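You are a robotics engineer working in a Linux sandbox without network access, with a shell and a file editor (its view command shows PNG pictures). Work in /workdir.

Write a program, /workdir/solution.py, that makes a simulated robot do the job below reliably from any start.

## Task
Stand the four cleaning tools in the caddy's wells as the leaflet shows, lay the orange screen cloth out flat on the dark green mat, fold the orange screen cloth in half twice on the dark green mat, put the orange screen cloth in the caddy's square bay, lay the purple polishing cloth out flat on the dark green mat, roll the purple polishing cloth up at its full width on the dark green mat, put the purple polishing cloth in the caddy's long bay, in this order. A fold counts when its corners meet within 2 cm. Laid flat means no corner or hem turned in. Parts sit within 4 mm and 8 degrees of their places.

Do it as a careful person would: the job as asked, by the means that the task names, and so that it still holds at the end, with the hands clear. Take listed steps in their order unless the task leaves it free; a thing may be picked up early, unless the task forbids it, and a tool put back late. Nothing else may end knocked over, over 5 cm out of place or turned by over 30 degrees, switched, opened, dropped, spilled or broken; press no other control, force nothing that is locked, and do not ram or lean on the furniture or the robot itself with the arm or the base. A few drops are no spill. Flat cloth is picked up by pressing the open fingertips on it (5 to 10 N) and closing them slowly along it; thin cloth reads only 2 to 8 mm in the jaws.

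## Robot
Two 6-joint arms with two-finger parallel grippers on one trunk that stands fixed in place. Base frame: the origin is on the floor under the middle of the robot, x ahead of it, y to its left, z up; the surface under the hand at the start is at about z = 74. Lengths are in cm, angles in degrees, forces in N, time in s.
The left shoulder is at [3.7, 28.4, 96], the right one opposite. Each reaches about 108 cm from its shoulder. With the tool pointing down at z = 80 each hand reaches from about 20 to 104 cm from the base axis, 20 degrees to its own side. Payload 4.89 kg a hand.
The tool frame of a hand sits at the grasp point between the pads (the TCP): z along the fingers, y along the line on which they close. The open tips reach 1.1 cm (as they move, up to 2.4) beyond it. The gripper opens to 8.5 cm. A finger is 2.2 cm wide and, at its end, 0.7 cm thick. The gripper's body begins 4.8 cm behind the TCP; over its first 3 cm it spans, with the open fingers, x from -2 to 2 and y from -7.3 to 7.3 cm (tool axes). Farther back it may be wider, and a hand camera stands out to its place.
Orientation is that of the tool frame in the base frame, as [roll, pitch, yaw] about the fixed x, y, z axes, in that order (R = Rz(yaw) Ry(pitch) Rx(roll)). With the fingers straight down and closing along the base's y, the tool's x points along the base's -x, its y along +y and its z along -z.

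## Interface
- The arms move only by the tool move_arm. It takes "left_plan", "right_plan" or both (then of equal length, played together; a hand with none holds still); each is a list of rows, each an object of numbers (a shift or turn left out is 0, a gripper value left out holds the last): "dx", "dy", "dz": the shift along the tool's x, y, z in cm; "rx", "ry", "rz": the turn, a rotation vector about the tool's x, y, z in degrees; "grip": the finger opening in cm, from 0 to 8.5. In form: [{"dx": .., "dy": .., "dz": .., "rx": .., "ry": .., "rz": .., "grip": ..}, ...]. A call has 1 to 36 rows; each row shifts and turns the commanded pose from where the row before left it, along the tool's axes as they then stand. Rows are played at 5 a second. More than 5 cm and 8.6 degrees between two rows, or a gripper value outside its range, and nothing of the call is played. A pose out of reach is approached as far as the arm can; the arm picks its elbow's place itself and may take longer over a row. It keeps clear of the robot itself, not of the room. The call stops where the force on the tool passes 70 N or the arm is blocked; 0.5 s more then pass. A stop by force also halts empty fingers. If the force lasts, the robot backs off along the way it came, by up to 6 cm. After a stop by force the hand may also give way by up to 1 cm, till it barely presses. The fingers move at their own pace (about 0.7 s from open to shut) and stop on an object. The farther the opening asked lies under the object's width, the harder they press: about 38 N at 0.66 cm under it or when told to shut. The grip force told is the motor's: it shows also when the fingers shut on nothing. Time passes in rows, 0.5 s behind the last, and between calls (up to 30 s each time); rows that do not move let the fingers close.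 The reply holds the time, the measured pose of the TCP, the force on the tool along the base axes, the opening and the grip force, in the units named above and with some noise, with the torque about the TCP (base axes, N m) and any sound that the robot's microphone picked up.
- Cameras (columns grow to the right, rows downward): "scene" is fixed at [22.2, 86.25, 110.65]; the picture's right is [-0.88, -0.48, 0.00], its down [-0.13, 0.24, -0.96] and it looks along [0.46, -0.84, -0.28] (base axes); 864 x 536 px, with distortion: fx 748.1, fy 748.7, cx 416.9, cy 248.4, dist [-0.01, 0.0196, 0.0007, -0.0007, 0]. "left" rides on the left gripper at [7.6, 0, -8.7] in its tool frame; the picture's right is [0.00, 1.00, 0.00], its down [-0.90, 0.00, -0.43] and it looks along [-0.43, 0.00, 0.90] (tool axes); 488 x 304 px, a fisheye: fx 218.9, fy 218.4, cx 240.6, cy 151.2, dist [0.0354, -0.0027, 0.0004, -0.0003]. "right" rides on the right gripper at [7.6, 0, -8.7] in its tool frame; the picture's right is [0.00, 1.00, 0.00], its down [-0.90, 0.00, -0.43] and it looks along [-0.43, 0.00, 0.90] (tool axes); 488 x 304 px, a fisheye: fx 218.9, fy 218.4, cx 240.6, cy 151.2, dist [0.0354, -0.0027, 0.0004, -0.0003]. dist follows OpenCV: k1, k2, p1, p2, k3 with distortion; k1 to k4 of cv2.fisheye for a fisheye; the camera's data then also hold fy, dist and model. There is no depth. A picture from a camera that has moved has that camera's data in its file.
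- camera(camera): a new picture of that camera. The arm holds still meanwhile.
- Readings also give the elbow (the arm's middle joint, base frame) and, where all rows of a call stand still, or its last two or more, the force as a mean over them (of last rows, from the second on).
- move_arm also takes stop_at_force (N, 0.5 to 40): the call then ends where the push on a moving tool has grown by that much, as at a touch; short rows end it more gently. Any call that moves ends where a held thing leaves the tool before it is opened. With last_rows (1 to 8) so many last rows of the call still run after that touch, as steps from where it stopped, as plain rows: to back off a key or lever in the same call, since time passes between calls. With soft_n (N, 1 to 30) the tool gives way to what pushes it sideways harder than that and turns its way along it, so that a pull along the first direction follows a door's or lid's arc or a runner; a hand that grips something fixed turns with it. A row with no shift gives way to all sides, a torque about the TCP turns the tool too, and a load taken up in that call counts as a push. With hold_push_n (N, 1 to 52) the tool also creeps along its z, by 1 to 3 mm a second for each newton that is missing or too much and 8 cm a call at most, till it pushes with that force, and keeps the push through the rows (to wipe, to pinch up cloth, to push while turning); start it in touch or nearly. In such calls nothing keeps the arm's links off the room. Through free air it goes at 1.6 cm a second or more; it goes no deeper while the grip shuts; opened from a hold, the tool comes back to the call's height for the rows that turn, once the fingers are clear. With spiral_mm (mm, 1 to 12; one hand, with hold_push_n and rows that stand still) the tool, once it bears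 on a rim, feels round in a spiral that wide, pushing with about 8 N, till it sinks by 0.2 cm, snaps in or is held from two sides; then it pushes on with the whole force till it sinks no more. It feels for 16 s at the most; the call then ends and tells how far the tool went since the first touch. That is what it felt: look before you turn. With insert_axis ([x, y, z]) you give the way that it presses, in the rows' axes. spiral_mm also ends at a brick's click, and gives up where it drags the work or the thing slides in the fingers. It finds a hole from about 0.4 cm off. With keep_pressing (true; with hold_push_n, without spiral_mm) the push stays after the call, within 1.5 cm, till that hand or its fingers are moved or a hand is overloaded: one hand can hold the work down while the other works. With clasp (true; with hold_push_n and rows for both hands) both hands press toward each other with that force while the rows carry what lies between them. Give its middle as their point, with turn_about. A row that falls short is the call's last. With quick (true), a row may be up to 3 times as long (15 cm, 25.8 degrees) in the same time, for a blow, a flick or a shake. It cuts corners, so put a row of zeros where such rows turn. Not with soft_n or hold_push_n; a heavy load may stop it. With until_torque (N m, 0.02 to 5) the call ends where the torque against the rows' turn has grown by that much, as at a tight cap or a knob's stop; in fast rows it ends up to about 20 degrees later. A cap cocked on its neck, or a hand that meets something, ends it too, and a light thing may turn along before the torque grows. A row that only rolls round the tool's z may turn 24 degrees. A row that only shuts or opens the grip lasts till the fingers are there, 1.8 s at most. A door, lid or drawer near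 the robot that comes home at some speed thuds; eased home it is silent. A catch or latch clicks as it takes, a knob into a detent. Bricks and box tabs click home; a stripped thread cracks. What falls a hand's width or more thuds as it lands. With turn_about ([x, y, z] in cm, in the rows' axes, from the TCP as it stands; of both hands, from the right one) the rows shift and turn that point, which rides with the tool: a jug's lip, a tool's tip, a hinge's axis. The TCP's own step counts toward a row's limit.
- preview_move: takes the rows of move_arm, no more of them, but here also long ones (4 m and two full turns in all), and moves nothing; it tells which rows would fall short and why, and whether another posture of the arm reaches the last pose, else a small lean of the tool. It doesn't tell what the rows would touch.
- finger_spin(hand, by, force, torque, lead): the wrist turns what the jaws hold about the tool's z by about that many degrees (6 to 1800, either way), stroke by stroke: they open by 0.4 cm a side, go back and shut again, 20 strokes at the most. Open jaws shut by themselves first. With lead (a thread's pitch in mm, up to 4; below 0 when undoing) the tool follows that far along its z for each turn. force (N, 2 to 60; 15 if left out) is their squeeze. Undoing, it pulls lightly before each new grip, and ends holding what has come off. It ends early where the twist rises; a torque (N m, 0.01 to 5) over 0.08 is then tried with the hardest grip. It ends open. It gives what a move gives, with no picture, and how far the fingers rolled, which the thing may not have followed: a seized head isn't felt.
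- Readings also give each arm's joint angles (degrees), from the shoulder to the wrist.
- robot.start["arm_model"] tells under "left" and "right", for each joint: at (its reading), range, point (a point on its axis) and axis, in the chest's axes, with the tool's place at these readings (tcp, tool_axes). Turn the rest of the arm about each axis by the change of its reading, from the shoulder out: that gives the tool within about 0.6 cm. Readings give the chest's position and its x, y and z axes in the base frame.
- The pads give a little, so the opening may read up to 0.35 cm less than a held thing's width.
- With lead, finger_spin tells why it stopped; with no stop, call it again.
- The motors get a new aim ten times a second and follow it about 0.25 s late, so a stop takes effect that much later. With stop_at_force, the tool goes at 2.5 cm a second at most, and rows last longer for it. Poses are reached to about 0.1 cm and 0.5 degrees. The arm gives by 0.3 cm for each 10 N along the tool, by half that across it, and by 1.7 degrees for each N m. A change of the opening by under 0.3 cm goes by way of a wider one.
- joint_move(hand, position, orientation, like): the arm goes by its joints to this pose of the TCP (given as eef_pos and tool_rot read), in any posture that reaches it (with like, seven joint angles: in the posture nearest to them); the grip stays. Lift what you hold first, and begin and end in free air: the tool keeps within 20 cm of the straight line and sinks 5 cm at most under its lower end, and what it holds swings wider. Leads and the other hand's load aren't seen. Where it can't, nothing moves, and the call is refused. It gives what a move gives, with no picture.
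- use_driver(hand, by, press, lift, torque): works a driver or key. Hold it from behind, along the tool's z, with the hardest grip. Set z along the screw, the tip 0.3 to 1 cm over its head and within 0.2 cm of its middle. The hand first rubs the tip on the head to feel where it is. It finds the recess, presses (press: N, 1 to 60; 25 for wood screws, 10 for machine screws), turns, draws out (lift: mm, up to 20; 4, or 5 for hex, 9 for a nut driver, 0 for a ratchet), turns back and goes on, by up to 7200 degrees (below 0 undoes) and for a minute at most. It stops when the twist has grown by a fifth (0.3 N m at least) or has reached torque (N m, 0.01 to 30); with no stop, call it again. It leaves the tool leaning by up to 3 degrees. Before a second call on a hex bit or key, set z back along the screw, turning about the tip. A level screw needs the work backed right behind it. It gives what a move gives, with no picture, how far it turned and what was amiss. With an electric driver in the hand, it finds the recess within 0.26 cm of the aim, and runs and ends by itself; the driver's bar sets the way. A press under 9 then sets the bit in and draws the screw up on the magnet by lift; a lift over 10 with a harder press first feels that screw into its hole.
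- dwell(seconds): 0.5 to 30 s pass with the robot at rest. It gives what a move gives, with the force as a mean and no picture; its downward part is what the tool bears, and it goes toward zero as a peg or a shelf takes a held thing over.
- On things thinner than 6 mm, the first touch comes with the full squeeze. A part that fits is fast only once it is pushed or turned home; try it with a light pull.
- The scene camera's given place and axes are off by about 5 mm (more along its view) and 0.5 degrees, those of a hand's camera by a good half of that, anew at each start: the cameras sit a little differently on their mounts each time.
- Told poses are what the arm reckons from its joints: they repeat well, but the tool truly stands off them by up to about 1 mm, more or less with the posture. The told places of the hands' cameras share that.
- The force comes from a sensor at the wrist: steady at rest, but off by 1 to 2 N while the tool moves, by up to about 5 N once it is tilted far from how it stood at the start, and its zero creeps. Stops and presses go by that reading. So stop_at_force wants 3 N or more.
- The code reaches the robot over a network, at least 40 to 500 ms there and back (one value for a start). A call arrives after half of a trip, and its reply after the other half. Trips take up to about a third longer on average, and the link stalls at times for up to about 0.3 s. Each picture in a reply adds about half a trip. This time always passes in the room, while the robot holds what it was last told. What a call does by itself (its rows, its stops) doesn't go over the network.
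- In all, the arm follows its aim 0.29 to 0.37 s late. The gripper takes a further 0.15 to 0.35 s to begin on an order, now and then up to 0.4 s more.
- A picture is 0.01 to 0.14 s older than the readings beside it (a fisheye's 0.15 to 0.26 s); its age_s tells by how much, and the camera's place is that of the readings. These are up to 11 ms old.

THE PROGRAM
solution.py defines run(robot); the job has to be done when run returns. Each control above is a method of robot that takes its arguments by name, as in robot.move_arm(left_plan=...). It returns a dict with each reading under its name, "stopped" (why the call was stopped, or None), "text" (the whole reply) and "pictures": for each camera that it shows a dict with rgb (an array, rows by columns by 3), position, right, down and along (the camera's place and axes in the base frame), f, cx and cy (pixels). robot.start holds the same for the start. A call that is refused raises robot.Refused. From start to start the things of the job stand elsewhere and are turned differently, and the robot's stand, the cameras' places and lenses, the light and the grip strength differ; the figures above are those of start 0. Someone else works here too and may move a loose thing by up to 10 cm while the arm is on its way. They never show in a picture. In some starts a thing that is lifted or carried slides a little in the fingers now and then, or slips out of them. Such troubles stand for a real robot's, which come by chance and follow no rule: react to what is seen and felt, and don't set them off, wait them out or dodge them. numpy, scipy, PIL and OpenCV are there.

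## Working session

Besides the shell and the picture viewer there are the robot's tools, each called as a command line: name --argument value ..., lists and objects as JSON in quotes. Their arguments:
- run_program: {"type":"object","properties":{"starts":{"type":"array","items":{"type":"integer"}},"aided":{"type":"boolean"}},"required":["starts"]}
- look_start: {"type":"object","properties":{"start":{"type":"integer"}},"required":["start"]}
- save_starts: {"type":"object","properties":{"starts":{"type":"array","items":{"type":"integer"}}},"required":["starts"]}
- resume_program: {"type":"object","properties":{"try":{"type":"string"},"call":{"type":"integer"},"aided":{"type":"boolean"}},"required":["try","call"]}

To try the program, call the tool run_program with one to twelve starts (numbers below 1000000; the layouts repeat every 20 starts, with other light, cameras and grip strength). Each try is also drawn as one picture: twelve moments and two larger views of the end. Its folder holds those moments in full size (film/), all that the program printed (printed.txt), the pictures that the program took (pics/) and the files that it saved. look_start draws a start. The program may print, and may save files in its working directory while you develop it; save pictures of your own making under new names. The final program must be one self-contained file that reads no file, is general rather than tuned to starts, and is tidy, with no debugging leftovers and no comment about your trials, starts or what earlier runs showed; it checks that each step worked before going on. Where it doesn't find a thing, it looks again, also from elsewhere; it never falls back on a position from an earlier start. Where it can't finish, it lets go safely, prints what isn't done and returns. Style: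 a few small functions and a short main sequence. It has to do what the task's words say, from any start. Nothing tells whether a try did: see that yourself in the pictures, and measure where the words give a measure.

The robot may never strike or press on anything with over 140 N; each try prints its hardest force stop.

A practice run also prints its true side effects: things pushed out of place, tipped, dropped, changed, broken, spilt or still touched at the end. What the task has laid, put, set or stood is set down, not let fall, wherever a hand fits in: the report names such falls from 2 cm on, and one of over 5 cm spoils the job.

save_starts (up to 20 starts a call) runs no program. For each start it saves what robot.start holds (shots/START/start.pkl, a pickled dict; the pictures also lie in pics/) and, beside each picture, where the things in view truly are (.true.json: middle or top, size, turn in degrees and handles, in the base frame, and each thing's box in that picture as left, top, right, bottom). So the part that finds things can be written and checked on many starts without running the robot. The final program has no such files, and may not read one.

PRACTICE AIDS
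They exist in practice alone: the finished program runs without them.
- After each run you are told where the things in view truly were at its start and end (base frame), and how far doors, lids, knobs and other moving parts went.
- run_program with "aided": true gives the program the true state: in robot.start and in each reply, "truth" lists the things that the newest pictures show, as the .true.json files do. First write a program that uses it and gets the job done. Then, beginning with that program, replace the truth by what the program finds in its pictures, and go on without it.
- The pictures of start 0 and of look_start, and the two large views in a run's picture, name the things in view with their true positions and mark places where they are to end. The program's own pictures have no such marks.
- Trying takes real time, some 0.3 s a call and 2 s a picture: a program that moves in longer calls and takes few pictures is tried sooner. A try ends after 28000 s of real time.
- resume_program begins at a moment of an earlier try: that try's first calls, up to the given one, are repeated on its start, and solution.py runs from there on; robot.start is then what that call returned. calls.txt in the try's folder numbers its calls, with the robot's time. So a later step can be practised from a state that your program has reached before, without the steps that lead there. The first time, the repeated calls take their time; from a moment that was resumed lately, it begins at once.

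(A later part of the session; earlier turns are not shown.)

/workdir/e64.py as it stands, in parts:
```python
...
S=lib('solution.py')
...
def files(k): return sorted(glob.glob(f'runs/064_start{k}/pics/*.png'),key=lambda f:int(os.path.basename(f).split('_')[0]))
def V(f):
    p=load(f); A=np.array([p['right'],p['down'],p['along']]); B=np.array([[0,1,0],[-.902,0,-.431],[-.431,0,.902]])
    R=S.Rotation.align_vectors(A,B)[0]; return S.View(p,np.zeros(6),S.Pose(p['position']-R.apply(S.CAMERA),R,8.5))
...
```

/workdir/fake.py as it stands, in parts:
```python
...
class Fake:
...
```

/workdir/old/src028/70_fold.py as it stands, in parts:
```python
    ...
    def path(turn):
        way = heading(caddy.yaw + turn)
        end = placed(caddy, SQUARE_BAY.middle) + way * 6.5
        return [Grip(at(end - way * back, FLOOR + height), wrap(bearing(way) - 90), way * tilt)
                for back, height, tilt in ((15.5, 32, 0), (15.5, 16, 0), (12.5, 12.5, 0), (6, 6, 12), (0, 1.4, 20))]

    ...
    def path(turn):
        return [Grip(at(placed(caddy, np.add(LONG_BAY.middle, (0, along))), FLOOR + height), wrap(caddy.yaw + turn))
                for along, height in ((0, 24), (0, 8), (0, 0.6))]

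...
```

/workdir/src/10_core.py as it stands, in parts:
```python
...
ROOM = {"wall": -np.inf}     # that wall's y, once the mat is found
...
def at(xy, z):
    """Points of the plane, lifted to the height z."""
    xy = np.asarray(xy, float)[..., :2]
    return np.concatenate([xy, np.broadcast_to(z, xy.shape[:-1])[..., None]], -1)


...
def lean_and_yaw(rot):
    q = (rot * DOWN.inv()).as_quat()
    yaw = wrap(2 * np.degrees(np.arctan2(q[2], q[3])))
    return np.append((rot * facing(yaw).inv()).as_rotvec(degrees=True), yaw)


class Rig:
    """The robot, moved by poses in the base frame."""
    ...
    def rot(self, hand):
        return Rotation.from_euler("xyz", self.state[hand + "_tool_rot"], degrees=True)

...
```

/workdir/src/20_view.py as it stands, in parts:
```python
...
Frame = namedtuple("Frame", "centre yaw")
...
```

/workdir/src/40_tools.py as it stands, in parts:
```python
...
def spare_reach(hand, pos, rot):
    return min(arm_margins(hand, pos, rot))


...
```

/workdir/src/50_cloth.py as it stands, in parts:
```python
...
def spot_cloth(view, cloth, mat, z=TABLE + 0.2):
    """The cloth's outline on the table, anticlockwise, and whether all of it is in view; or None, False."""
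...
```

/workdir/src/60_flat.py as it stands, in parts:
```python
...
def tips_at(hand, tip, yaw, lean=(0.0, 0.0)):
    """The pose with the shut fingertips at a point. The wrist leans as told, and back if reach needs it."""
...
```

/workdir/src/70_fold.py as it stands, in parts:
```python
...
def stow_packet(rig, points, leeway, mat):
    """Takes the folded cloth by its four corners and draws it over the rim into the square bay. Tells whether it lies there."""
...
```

View /workdir/v/a.png

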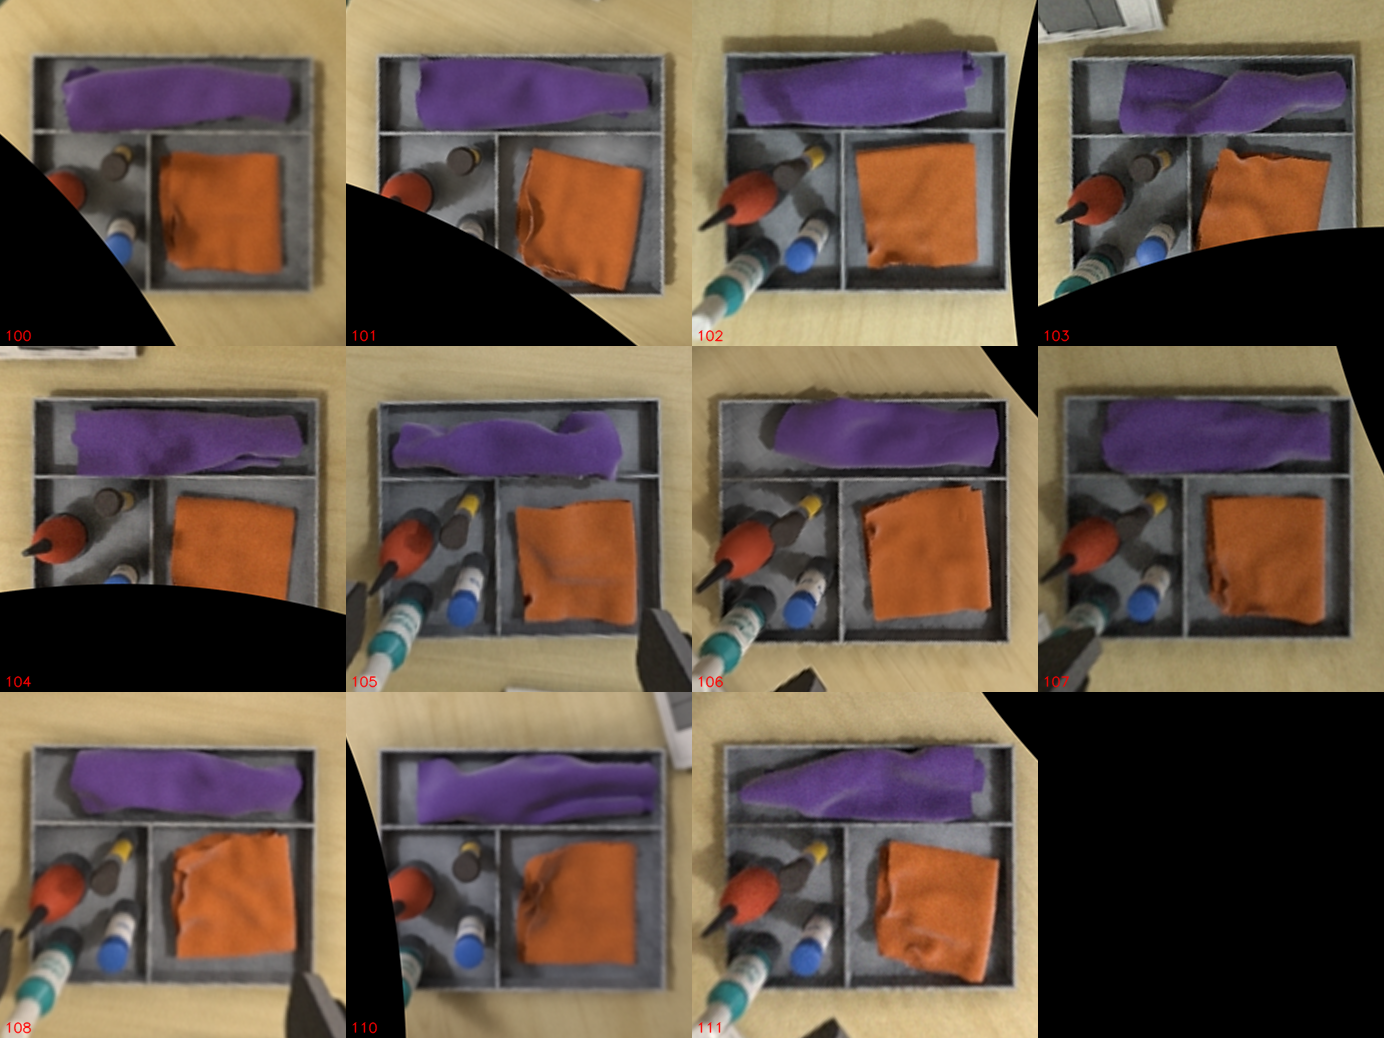

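View /workdir/v/b.png

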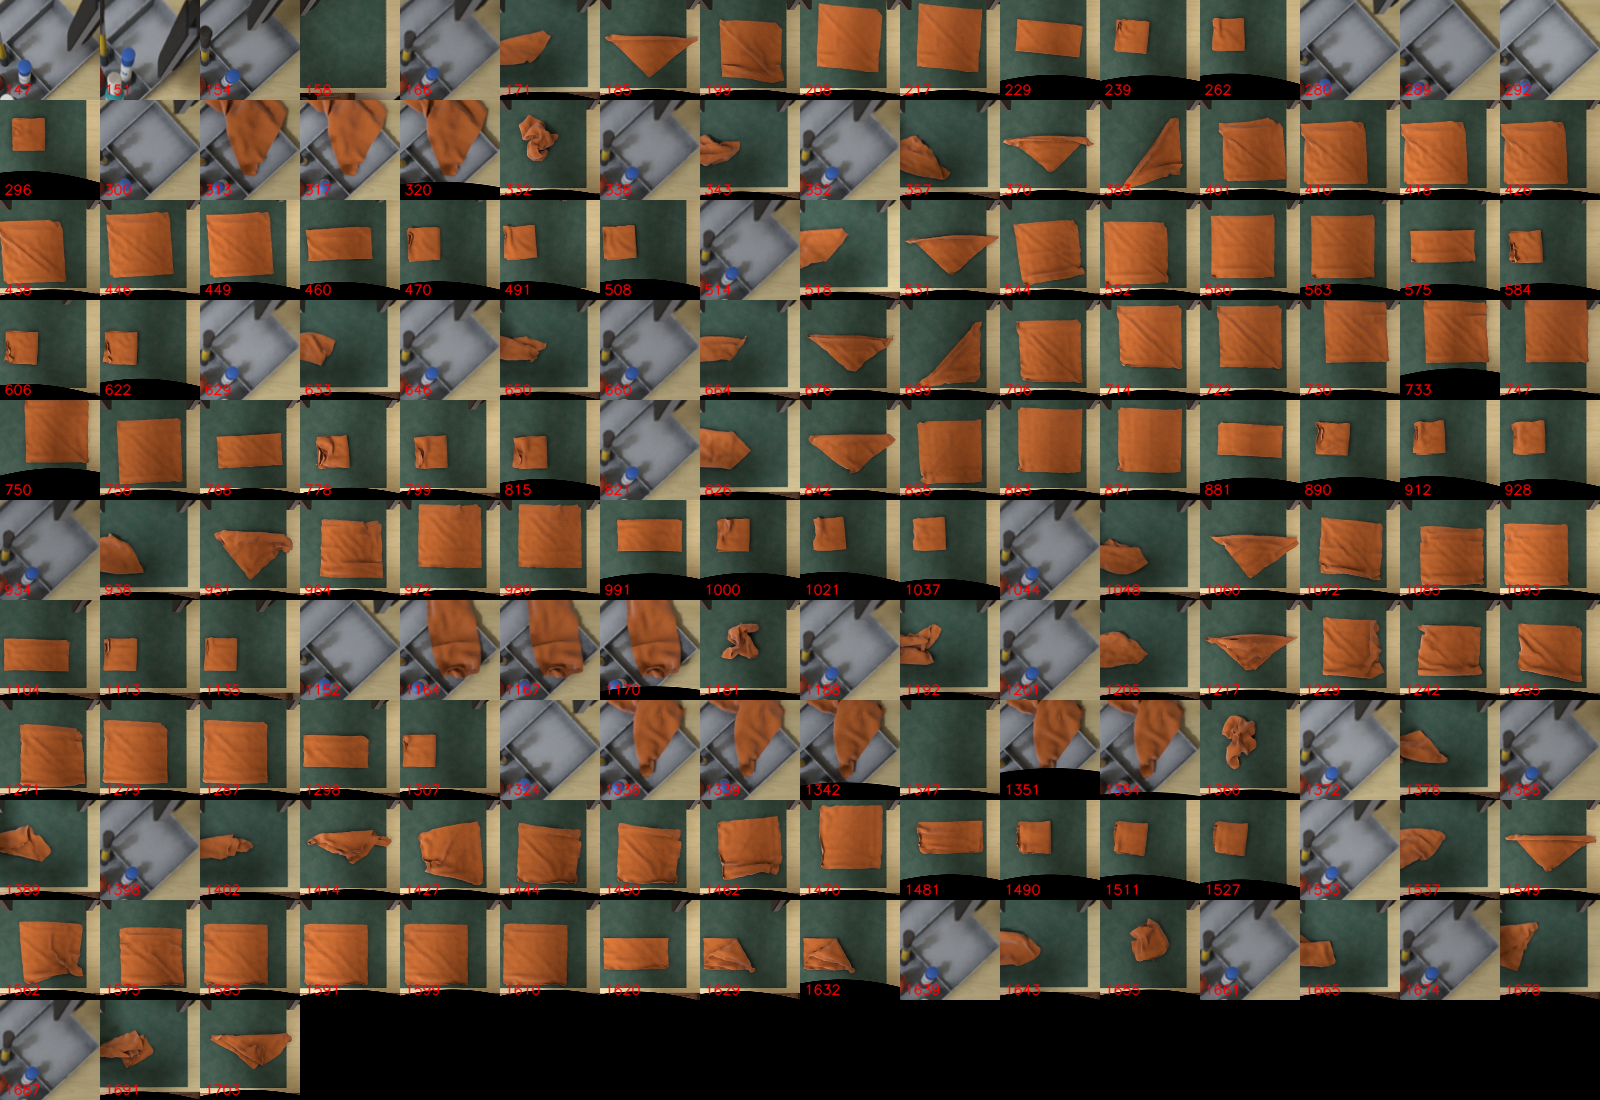

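```bash
cd /workdir && ls runs/064_start109; grep -v -e move_arm$ -e dwell$ -e camera$ runs/064_start1*/calls.txt | head; sed -n 264,300p runs/064_start109/calls.txt | tr '\n' ';'; echo; cat > e65.py <<'E'
from e64 import *
from fake import Fake
import re
# stow grips as planned in 109
F={int(os.path.basename(f).split('_')[0]):f for f in files(109)}
mat=S.Frame(np.array([69.8,12]),0); S.ROOM['wall']=12-76
for n in (262,296,1135,1307):
    P=S.spot_cloth(V(F[n]),S.ORANGE,mat)[0]
    for lx in (.7,-.7):
        rig=S.Rig(Fake()); rig.caddy=S.Frame(np.array([72.6,-38.5]),42); rig.loose=np.array([lx,.7])
        def pinch(rig,g,op,*a):
            g=g['right']; o=[]
            for h in (15,1.8,-1):
                p=S.tips_at('right',S.at(g.place,74+h),g.yaw,g.lean); o.append((S.lean_and_yaw(p.rot).round().tolist(),round(float(np.degrees(np.arcsin(p.rot.apply([0,1,0])[2]))),1),round(float(S.spare_reach('right',p.pos,p.rot)),1)))
            print(n,lx,g.place.round(1),o); return False
        S.pinch=pinch; S.seen_at=lambda *a:None
        S.stow_packet(rig,P,0,mat)
# how long the tools took, and wells
for k in range(100,112):
    f=files(k); i=next(i for i,x in enumerate(f) if i>16 and 'left' in x); print(k,'pictures before the cloth',i,end='; ')
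E
python3 e65.py
```

```text
calls.txt
film
film.png
pics
printed.txt
solution.py
264 583.1 s dwell;265 591.2 s move_arm;266 593.8 s move_arm;267 595.5 s move_arm;268 599.2 s move_arm;269 600.5 s dwell;270 600.8 s camera;271 602.6 s move_arm;272 603.9 s dwell;273 604.2 s camera;274 606.4 s move_arm;275 607.7 s dwell;276 608.0 s camera;277 610.7 s move_arm;278 612.2 s move_arm;279 619.9 s move_arm;280 623.0 s move_arm;281 628.7 s move_arm;282 630.4 s move_arm;283 632.3 s move_arm;284 635.6 s move_arm;285 639.0 s move_arm;286 640.3 s dwell;287 640.6 s camera;288 643.4 s move_arm;289 645.4 s move_arm;290 654.9 s move_arm;291 658.8 s move_arm;292 660.1 s dwell;293 660.3 s camera;294 665.4 s move_arm;295 669.4 s move_arm;296 670.7 s dwell;297 670.9 s camera;298 672.8 s move_arm;299 674.7 s move_arm;300 677.8 s move_arm;
262 0.7 [77.6 22.2] [([10.0, -11.0, 0.0, -45.0], 14.6, 0.4), ([7.0, -8.0, -0.0, -45.0], 10.6, 0.3), ([7.0, -8.0, -0.0, -45.0], 10.6, 0.4)]
262 -0.7 [67.6 22.2] [([-3.0, -3.0, -0.0, 46.0], -4.4, 0.5), ([-3.0, -3.0, -0.0, 46.0], -4.4, 2.6), ([-3.0, -3.0, -0.0, 46.0], -4.4, 2.8)]
296 0.7 [77.7 22.4] [([10.0, -12.0, 0.0, -44.0], 15.5, 0.7), ([8.0, -9.0, -0.0, -44.0], 11.6, 0.5), ([8.0, -9.0, -0.0, -44.0], 11.6, 0.6)]
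296 -0.7 [67.6 22.1] [([-3.0, -3.0, 0.0, 46.0], -4.4, 0.5), ([-3.0, -3.0, 0.0, 46.0], -4.4, 2.6), ([-3.0, -3.0, 0.0, 46.0], -4.4, 2.8)]
1135 0.7 [69.6 25.2] [([6.0, -5.0, -0.0, -48.0], 7.6, 0.8), ([2.0, -2.0, 0.0, -48.0], 2.6, 0.3), ([2.0, -2.0, 0.0, -48.0], 2.6, 0.5)]
1135 -0.7 [59.3 25.8] [([-3.0, -3.0, -0.0, 44.0], -4.4, 2.9), ([-3.0, -3.0, -0.0, 44.0], -4.4, 5.1), ([-3.0, -3.0, -0.0, 44.0], -4.4, 5.3)]
1307 0.7 [70.9 26.2] [([8.0, -7.0, 0.0, -44.0], 10.6, 0.6), ([5.0, -5.0, -0.0, -44.0], 6.6, 0.5), ([5.0, -5.0, -0.0, -44.0], 6.6, 0.7)]
1307 -0.7 [60.8 26.2] [([-3.0, -3.0, 0.0, 44.0], -4.4, 1.6), ([-3.0, -3.0, 0.0, 44.0], -4.4, 3.8), ([-3.0, -3.0, 0.0, 44.0], -4.4, 4.0)]
100 pictures before the cloth 41; 101 pictures before the cloth 41; 102 pictures before the cloth 41; 103 pictures before the cloth 41; 104 pictures before the cloth 41; 105 pictures before the cloth 41; 106 pictures before the cloth 41; 107 pictures before the cloth 41; 108 pictures before the cloth 41; 109 pictures before the cloth 41; 110 pictures before the cloth 57; 111 pictures before the cloth 41; 
```

View /workdir/runs/064_start110/film.png

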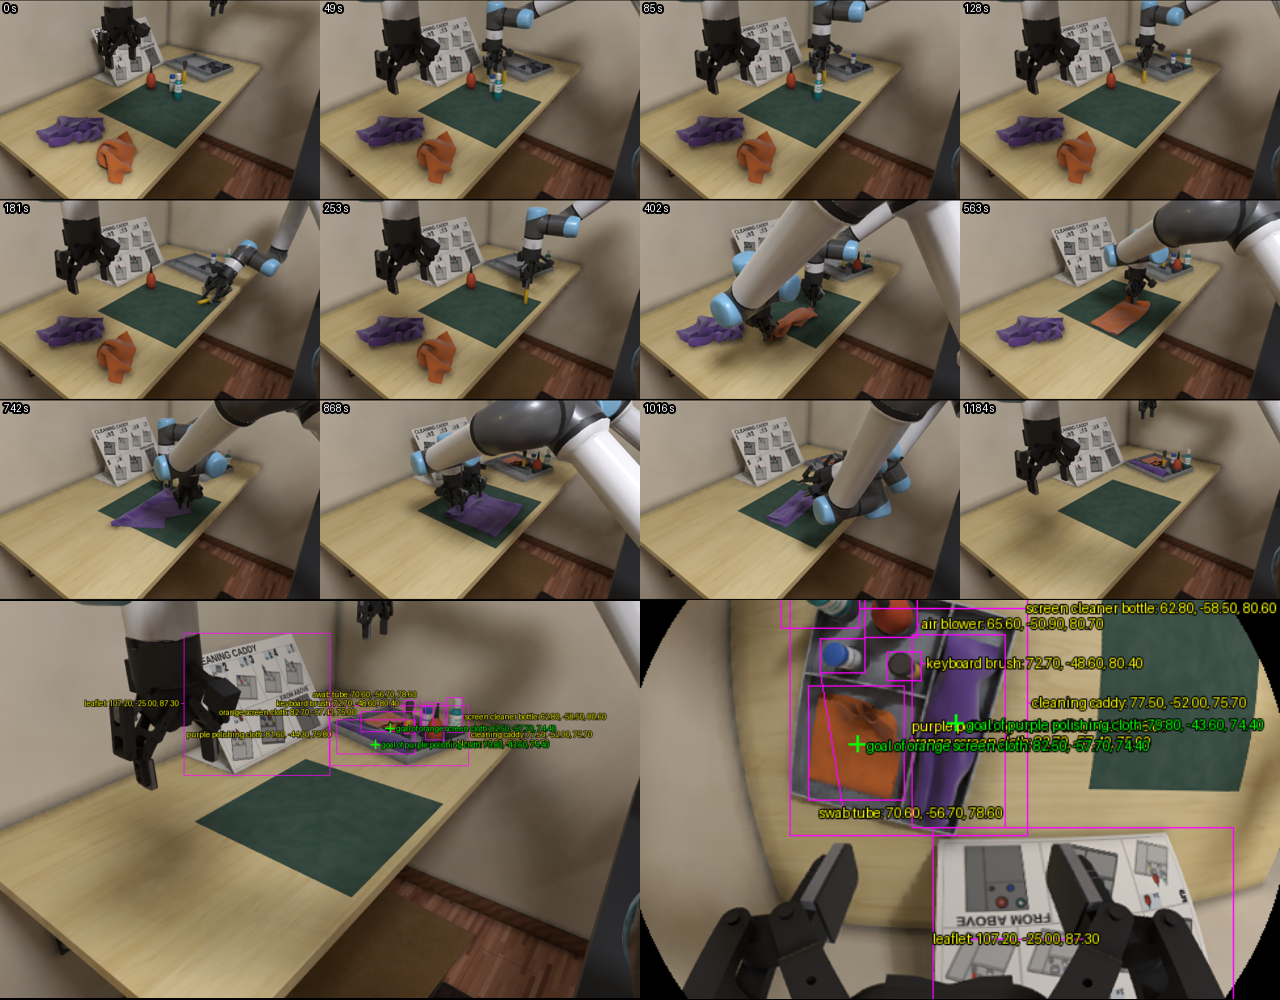

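```bash
cd /workdir && cmp solution.py old/final_a.py && echo same && python3 -c "import ast;ast.parse(open('solution.py').read());print('parses')" && wc -l solution.py && grep -nE "open\(|imwrite|np\.save|np\.load|pickle|truth|\.save\(" solution.py; grep -n "^def " solution.py | wc -l; tail -60 solution.py
```

```text
same
parses
1716 solution.py
1336:def stroke_open(rig, grips, out):
1352:        stroke_open(rig, flaw_grips(rig, places - out * (np.clip(short, 1.5, 3.4) + 1.9), out, mat), out)
152


def stow_roll(rig, points, leeway, mat):
    """Takes the roll near one end and lays it along the long bay. Tells whether it lies there."""
    box = box_of(points)
    out, path = unit(box[0] - box[1]), ((-9, 37, -20), (-9, 23, -20), (-4, 17.5, -20), (6.5, 7.7, -15), (10, 0.8, 0))
    ahead = trail_in(rig, Grip(box.mean(0) + out * 9.5, bearing(out)), OPEN, (0, 0), out, path, LONG_BAY, (90, -90))
    withdraw(rig, ["right"], 5, mat)
    points = seen_at(rig, PURPLE, LONG_BAY, mat)
    for _ in range(4):
        if not (0 < overhang(points, LONG_BAY) < 4.5 and tuck_in(rig, points)):
            break
        points = seen_at(rig, PURPLE, LONG_BAY, mat)
    return ahead.any() and overhang(points, LONG_BAY) <= 0 and is_roll(points, leeway + 0.4)


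# ---------------------------------------------------------------- the job

def pack_cloth(rig, cloth, near, shape, in_shape, stow, mat):
    """Lays a cloth flat, gives it its shape and stows it. Starts afresh if it comes out untidy, in the end with some leeway."""
    rig.loose, begun = np.zeros(2), rig.state["clock"]
    while True:
        points = lay_flat(rig, cloth, mat, near)
        leeway = np.interp(rig.state["clock"] - begun, [1400, 2400, 3400], [0, 0.3, 1.5])
        points, near = shape(rig, points, leeway, mat), mat.centre
        for _ in range(3):
            if points is None or not in_shape(points, leeway) or abs(within(mat, points.mean(0))).max() > MAT_HALF:
                break
            park(rig, "left", mat)
            rig.caddy = find_caddy(rig, rig.caddy.centre)
            if stow(rig, points, leeway, mat):
                print(f"The {cloth.name} is in its bay" + (f", though perhaps out of true by {leeway:.1f} cm." if leeway > 0.05 else "."))
                return
            points = find_cloth(rig, cloth, mat, rig.caddy.centre)
            near = middle_of(points)
        print(f"The {cloth.name} came out untidy and is laid out again.")


def clear_hands(rig, mat):
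    if mat:
        put_down(rig, HANDS, mat)
    travel(rig, {h: reachable(h, at(rig.pos(h), max(rig.pos(h)[2], TRAVEL)), rig.rot(h)) for h in HANDS})


def run(robot):
    rig, mat = Rig(robot), None
    to_do = ["standing the tools in their wells", "folding and stowing the orange cloth", "rolling and stowing the purple cloth"]
    try:
        mat, views = survey(rig)
        park(rig, "left", mat)
        rig.caddy = find_caddy(rig, mat.centre + [3, -47])
        stand_tools(rig, mat, views)
        to_do.pop(0)
        pack_cloth(rig, ORANGE, mat.centre + [-7, 33], fold_twice, is_packet, stow_packet, mat)
        to_do.pop(0)
        pack_cloth(rig, PURPLE, mat.centre + [16, 32], roll_up, is_roll, stow_roll, mat)
        print("The caddy is packed.")
    except (Failed, robot.Refused) as trouble:
        print(f"Stopped, because {trouble}. Not done: {'; '.join(to_do)}.")
    clear_hands(rig, mat)
```

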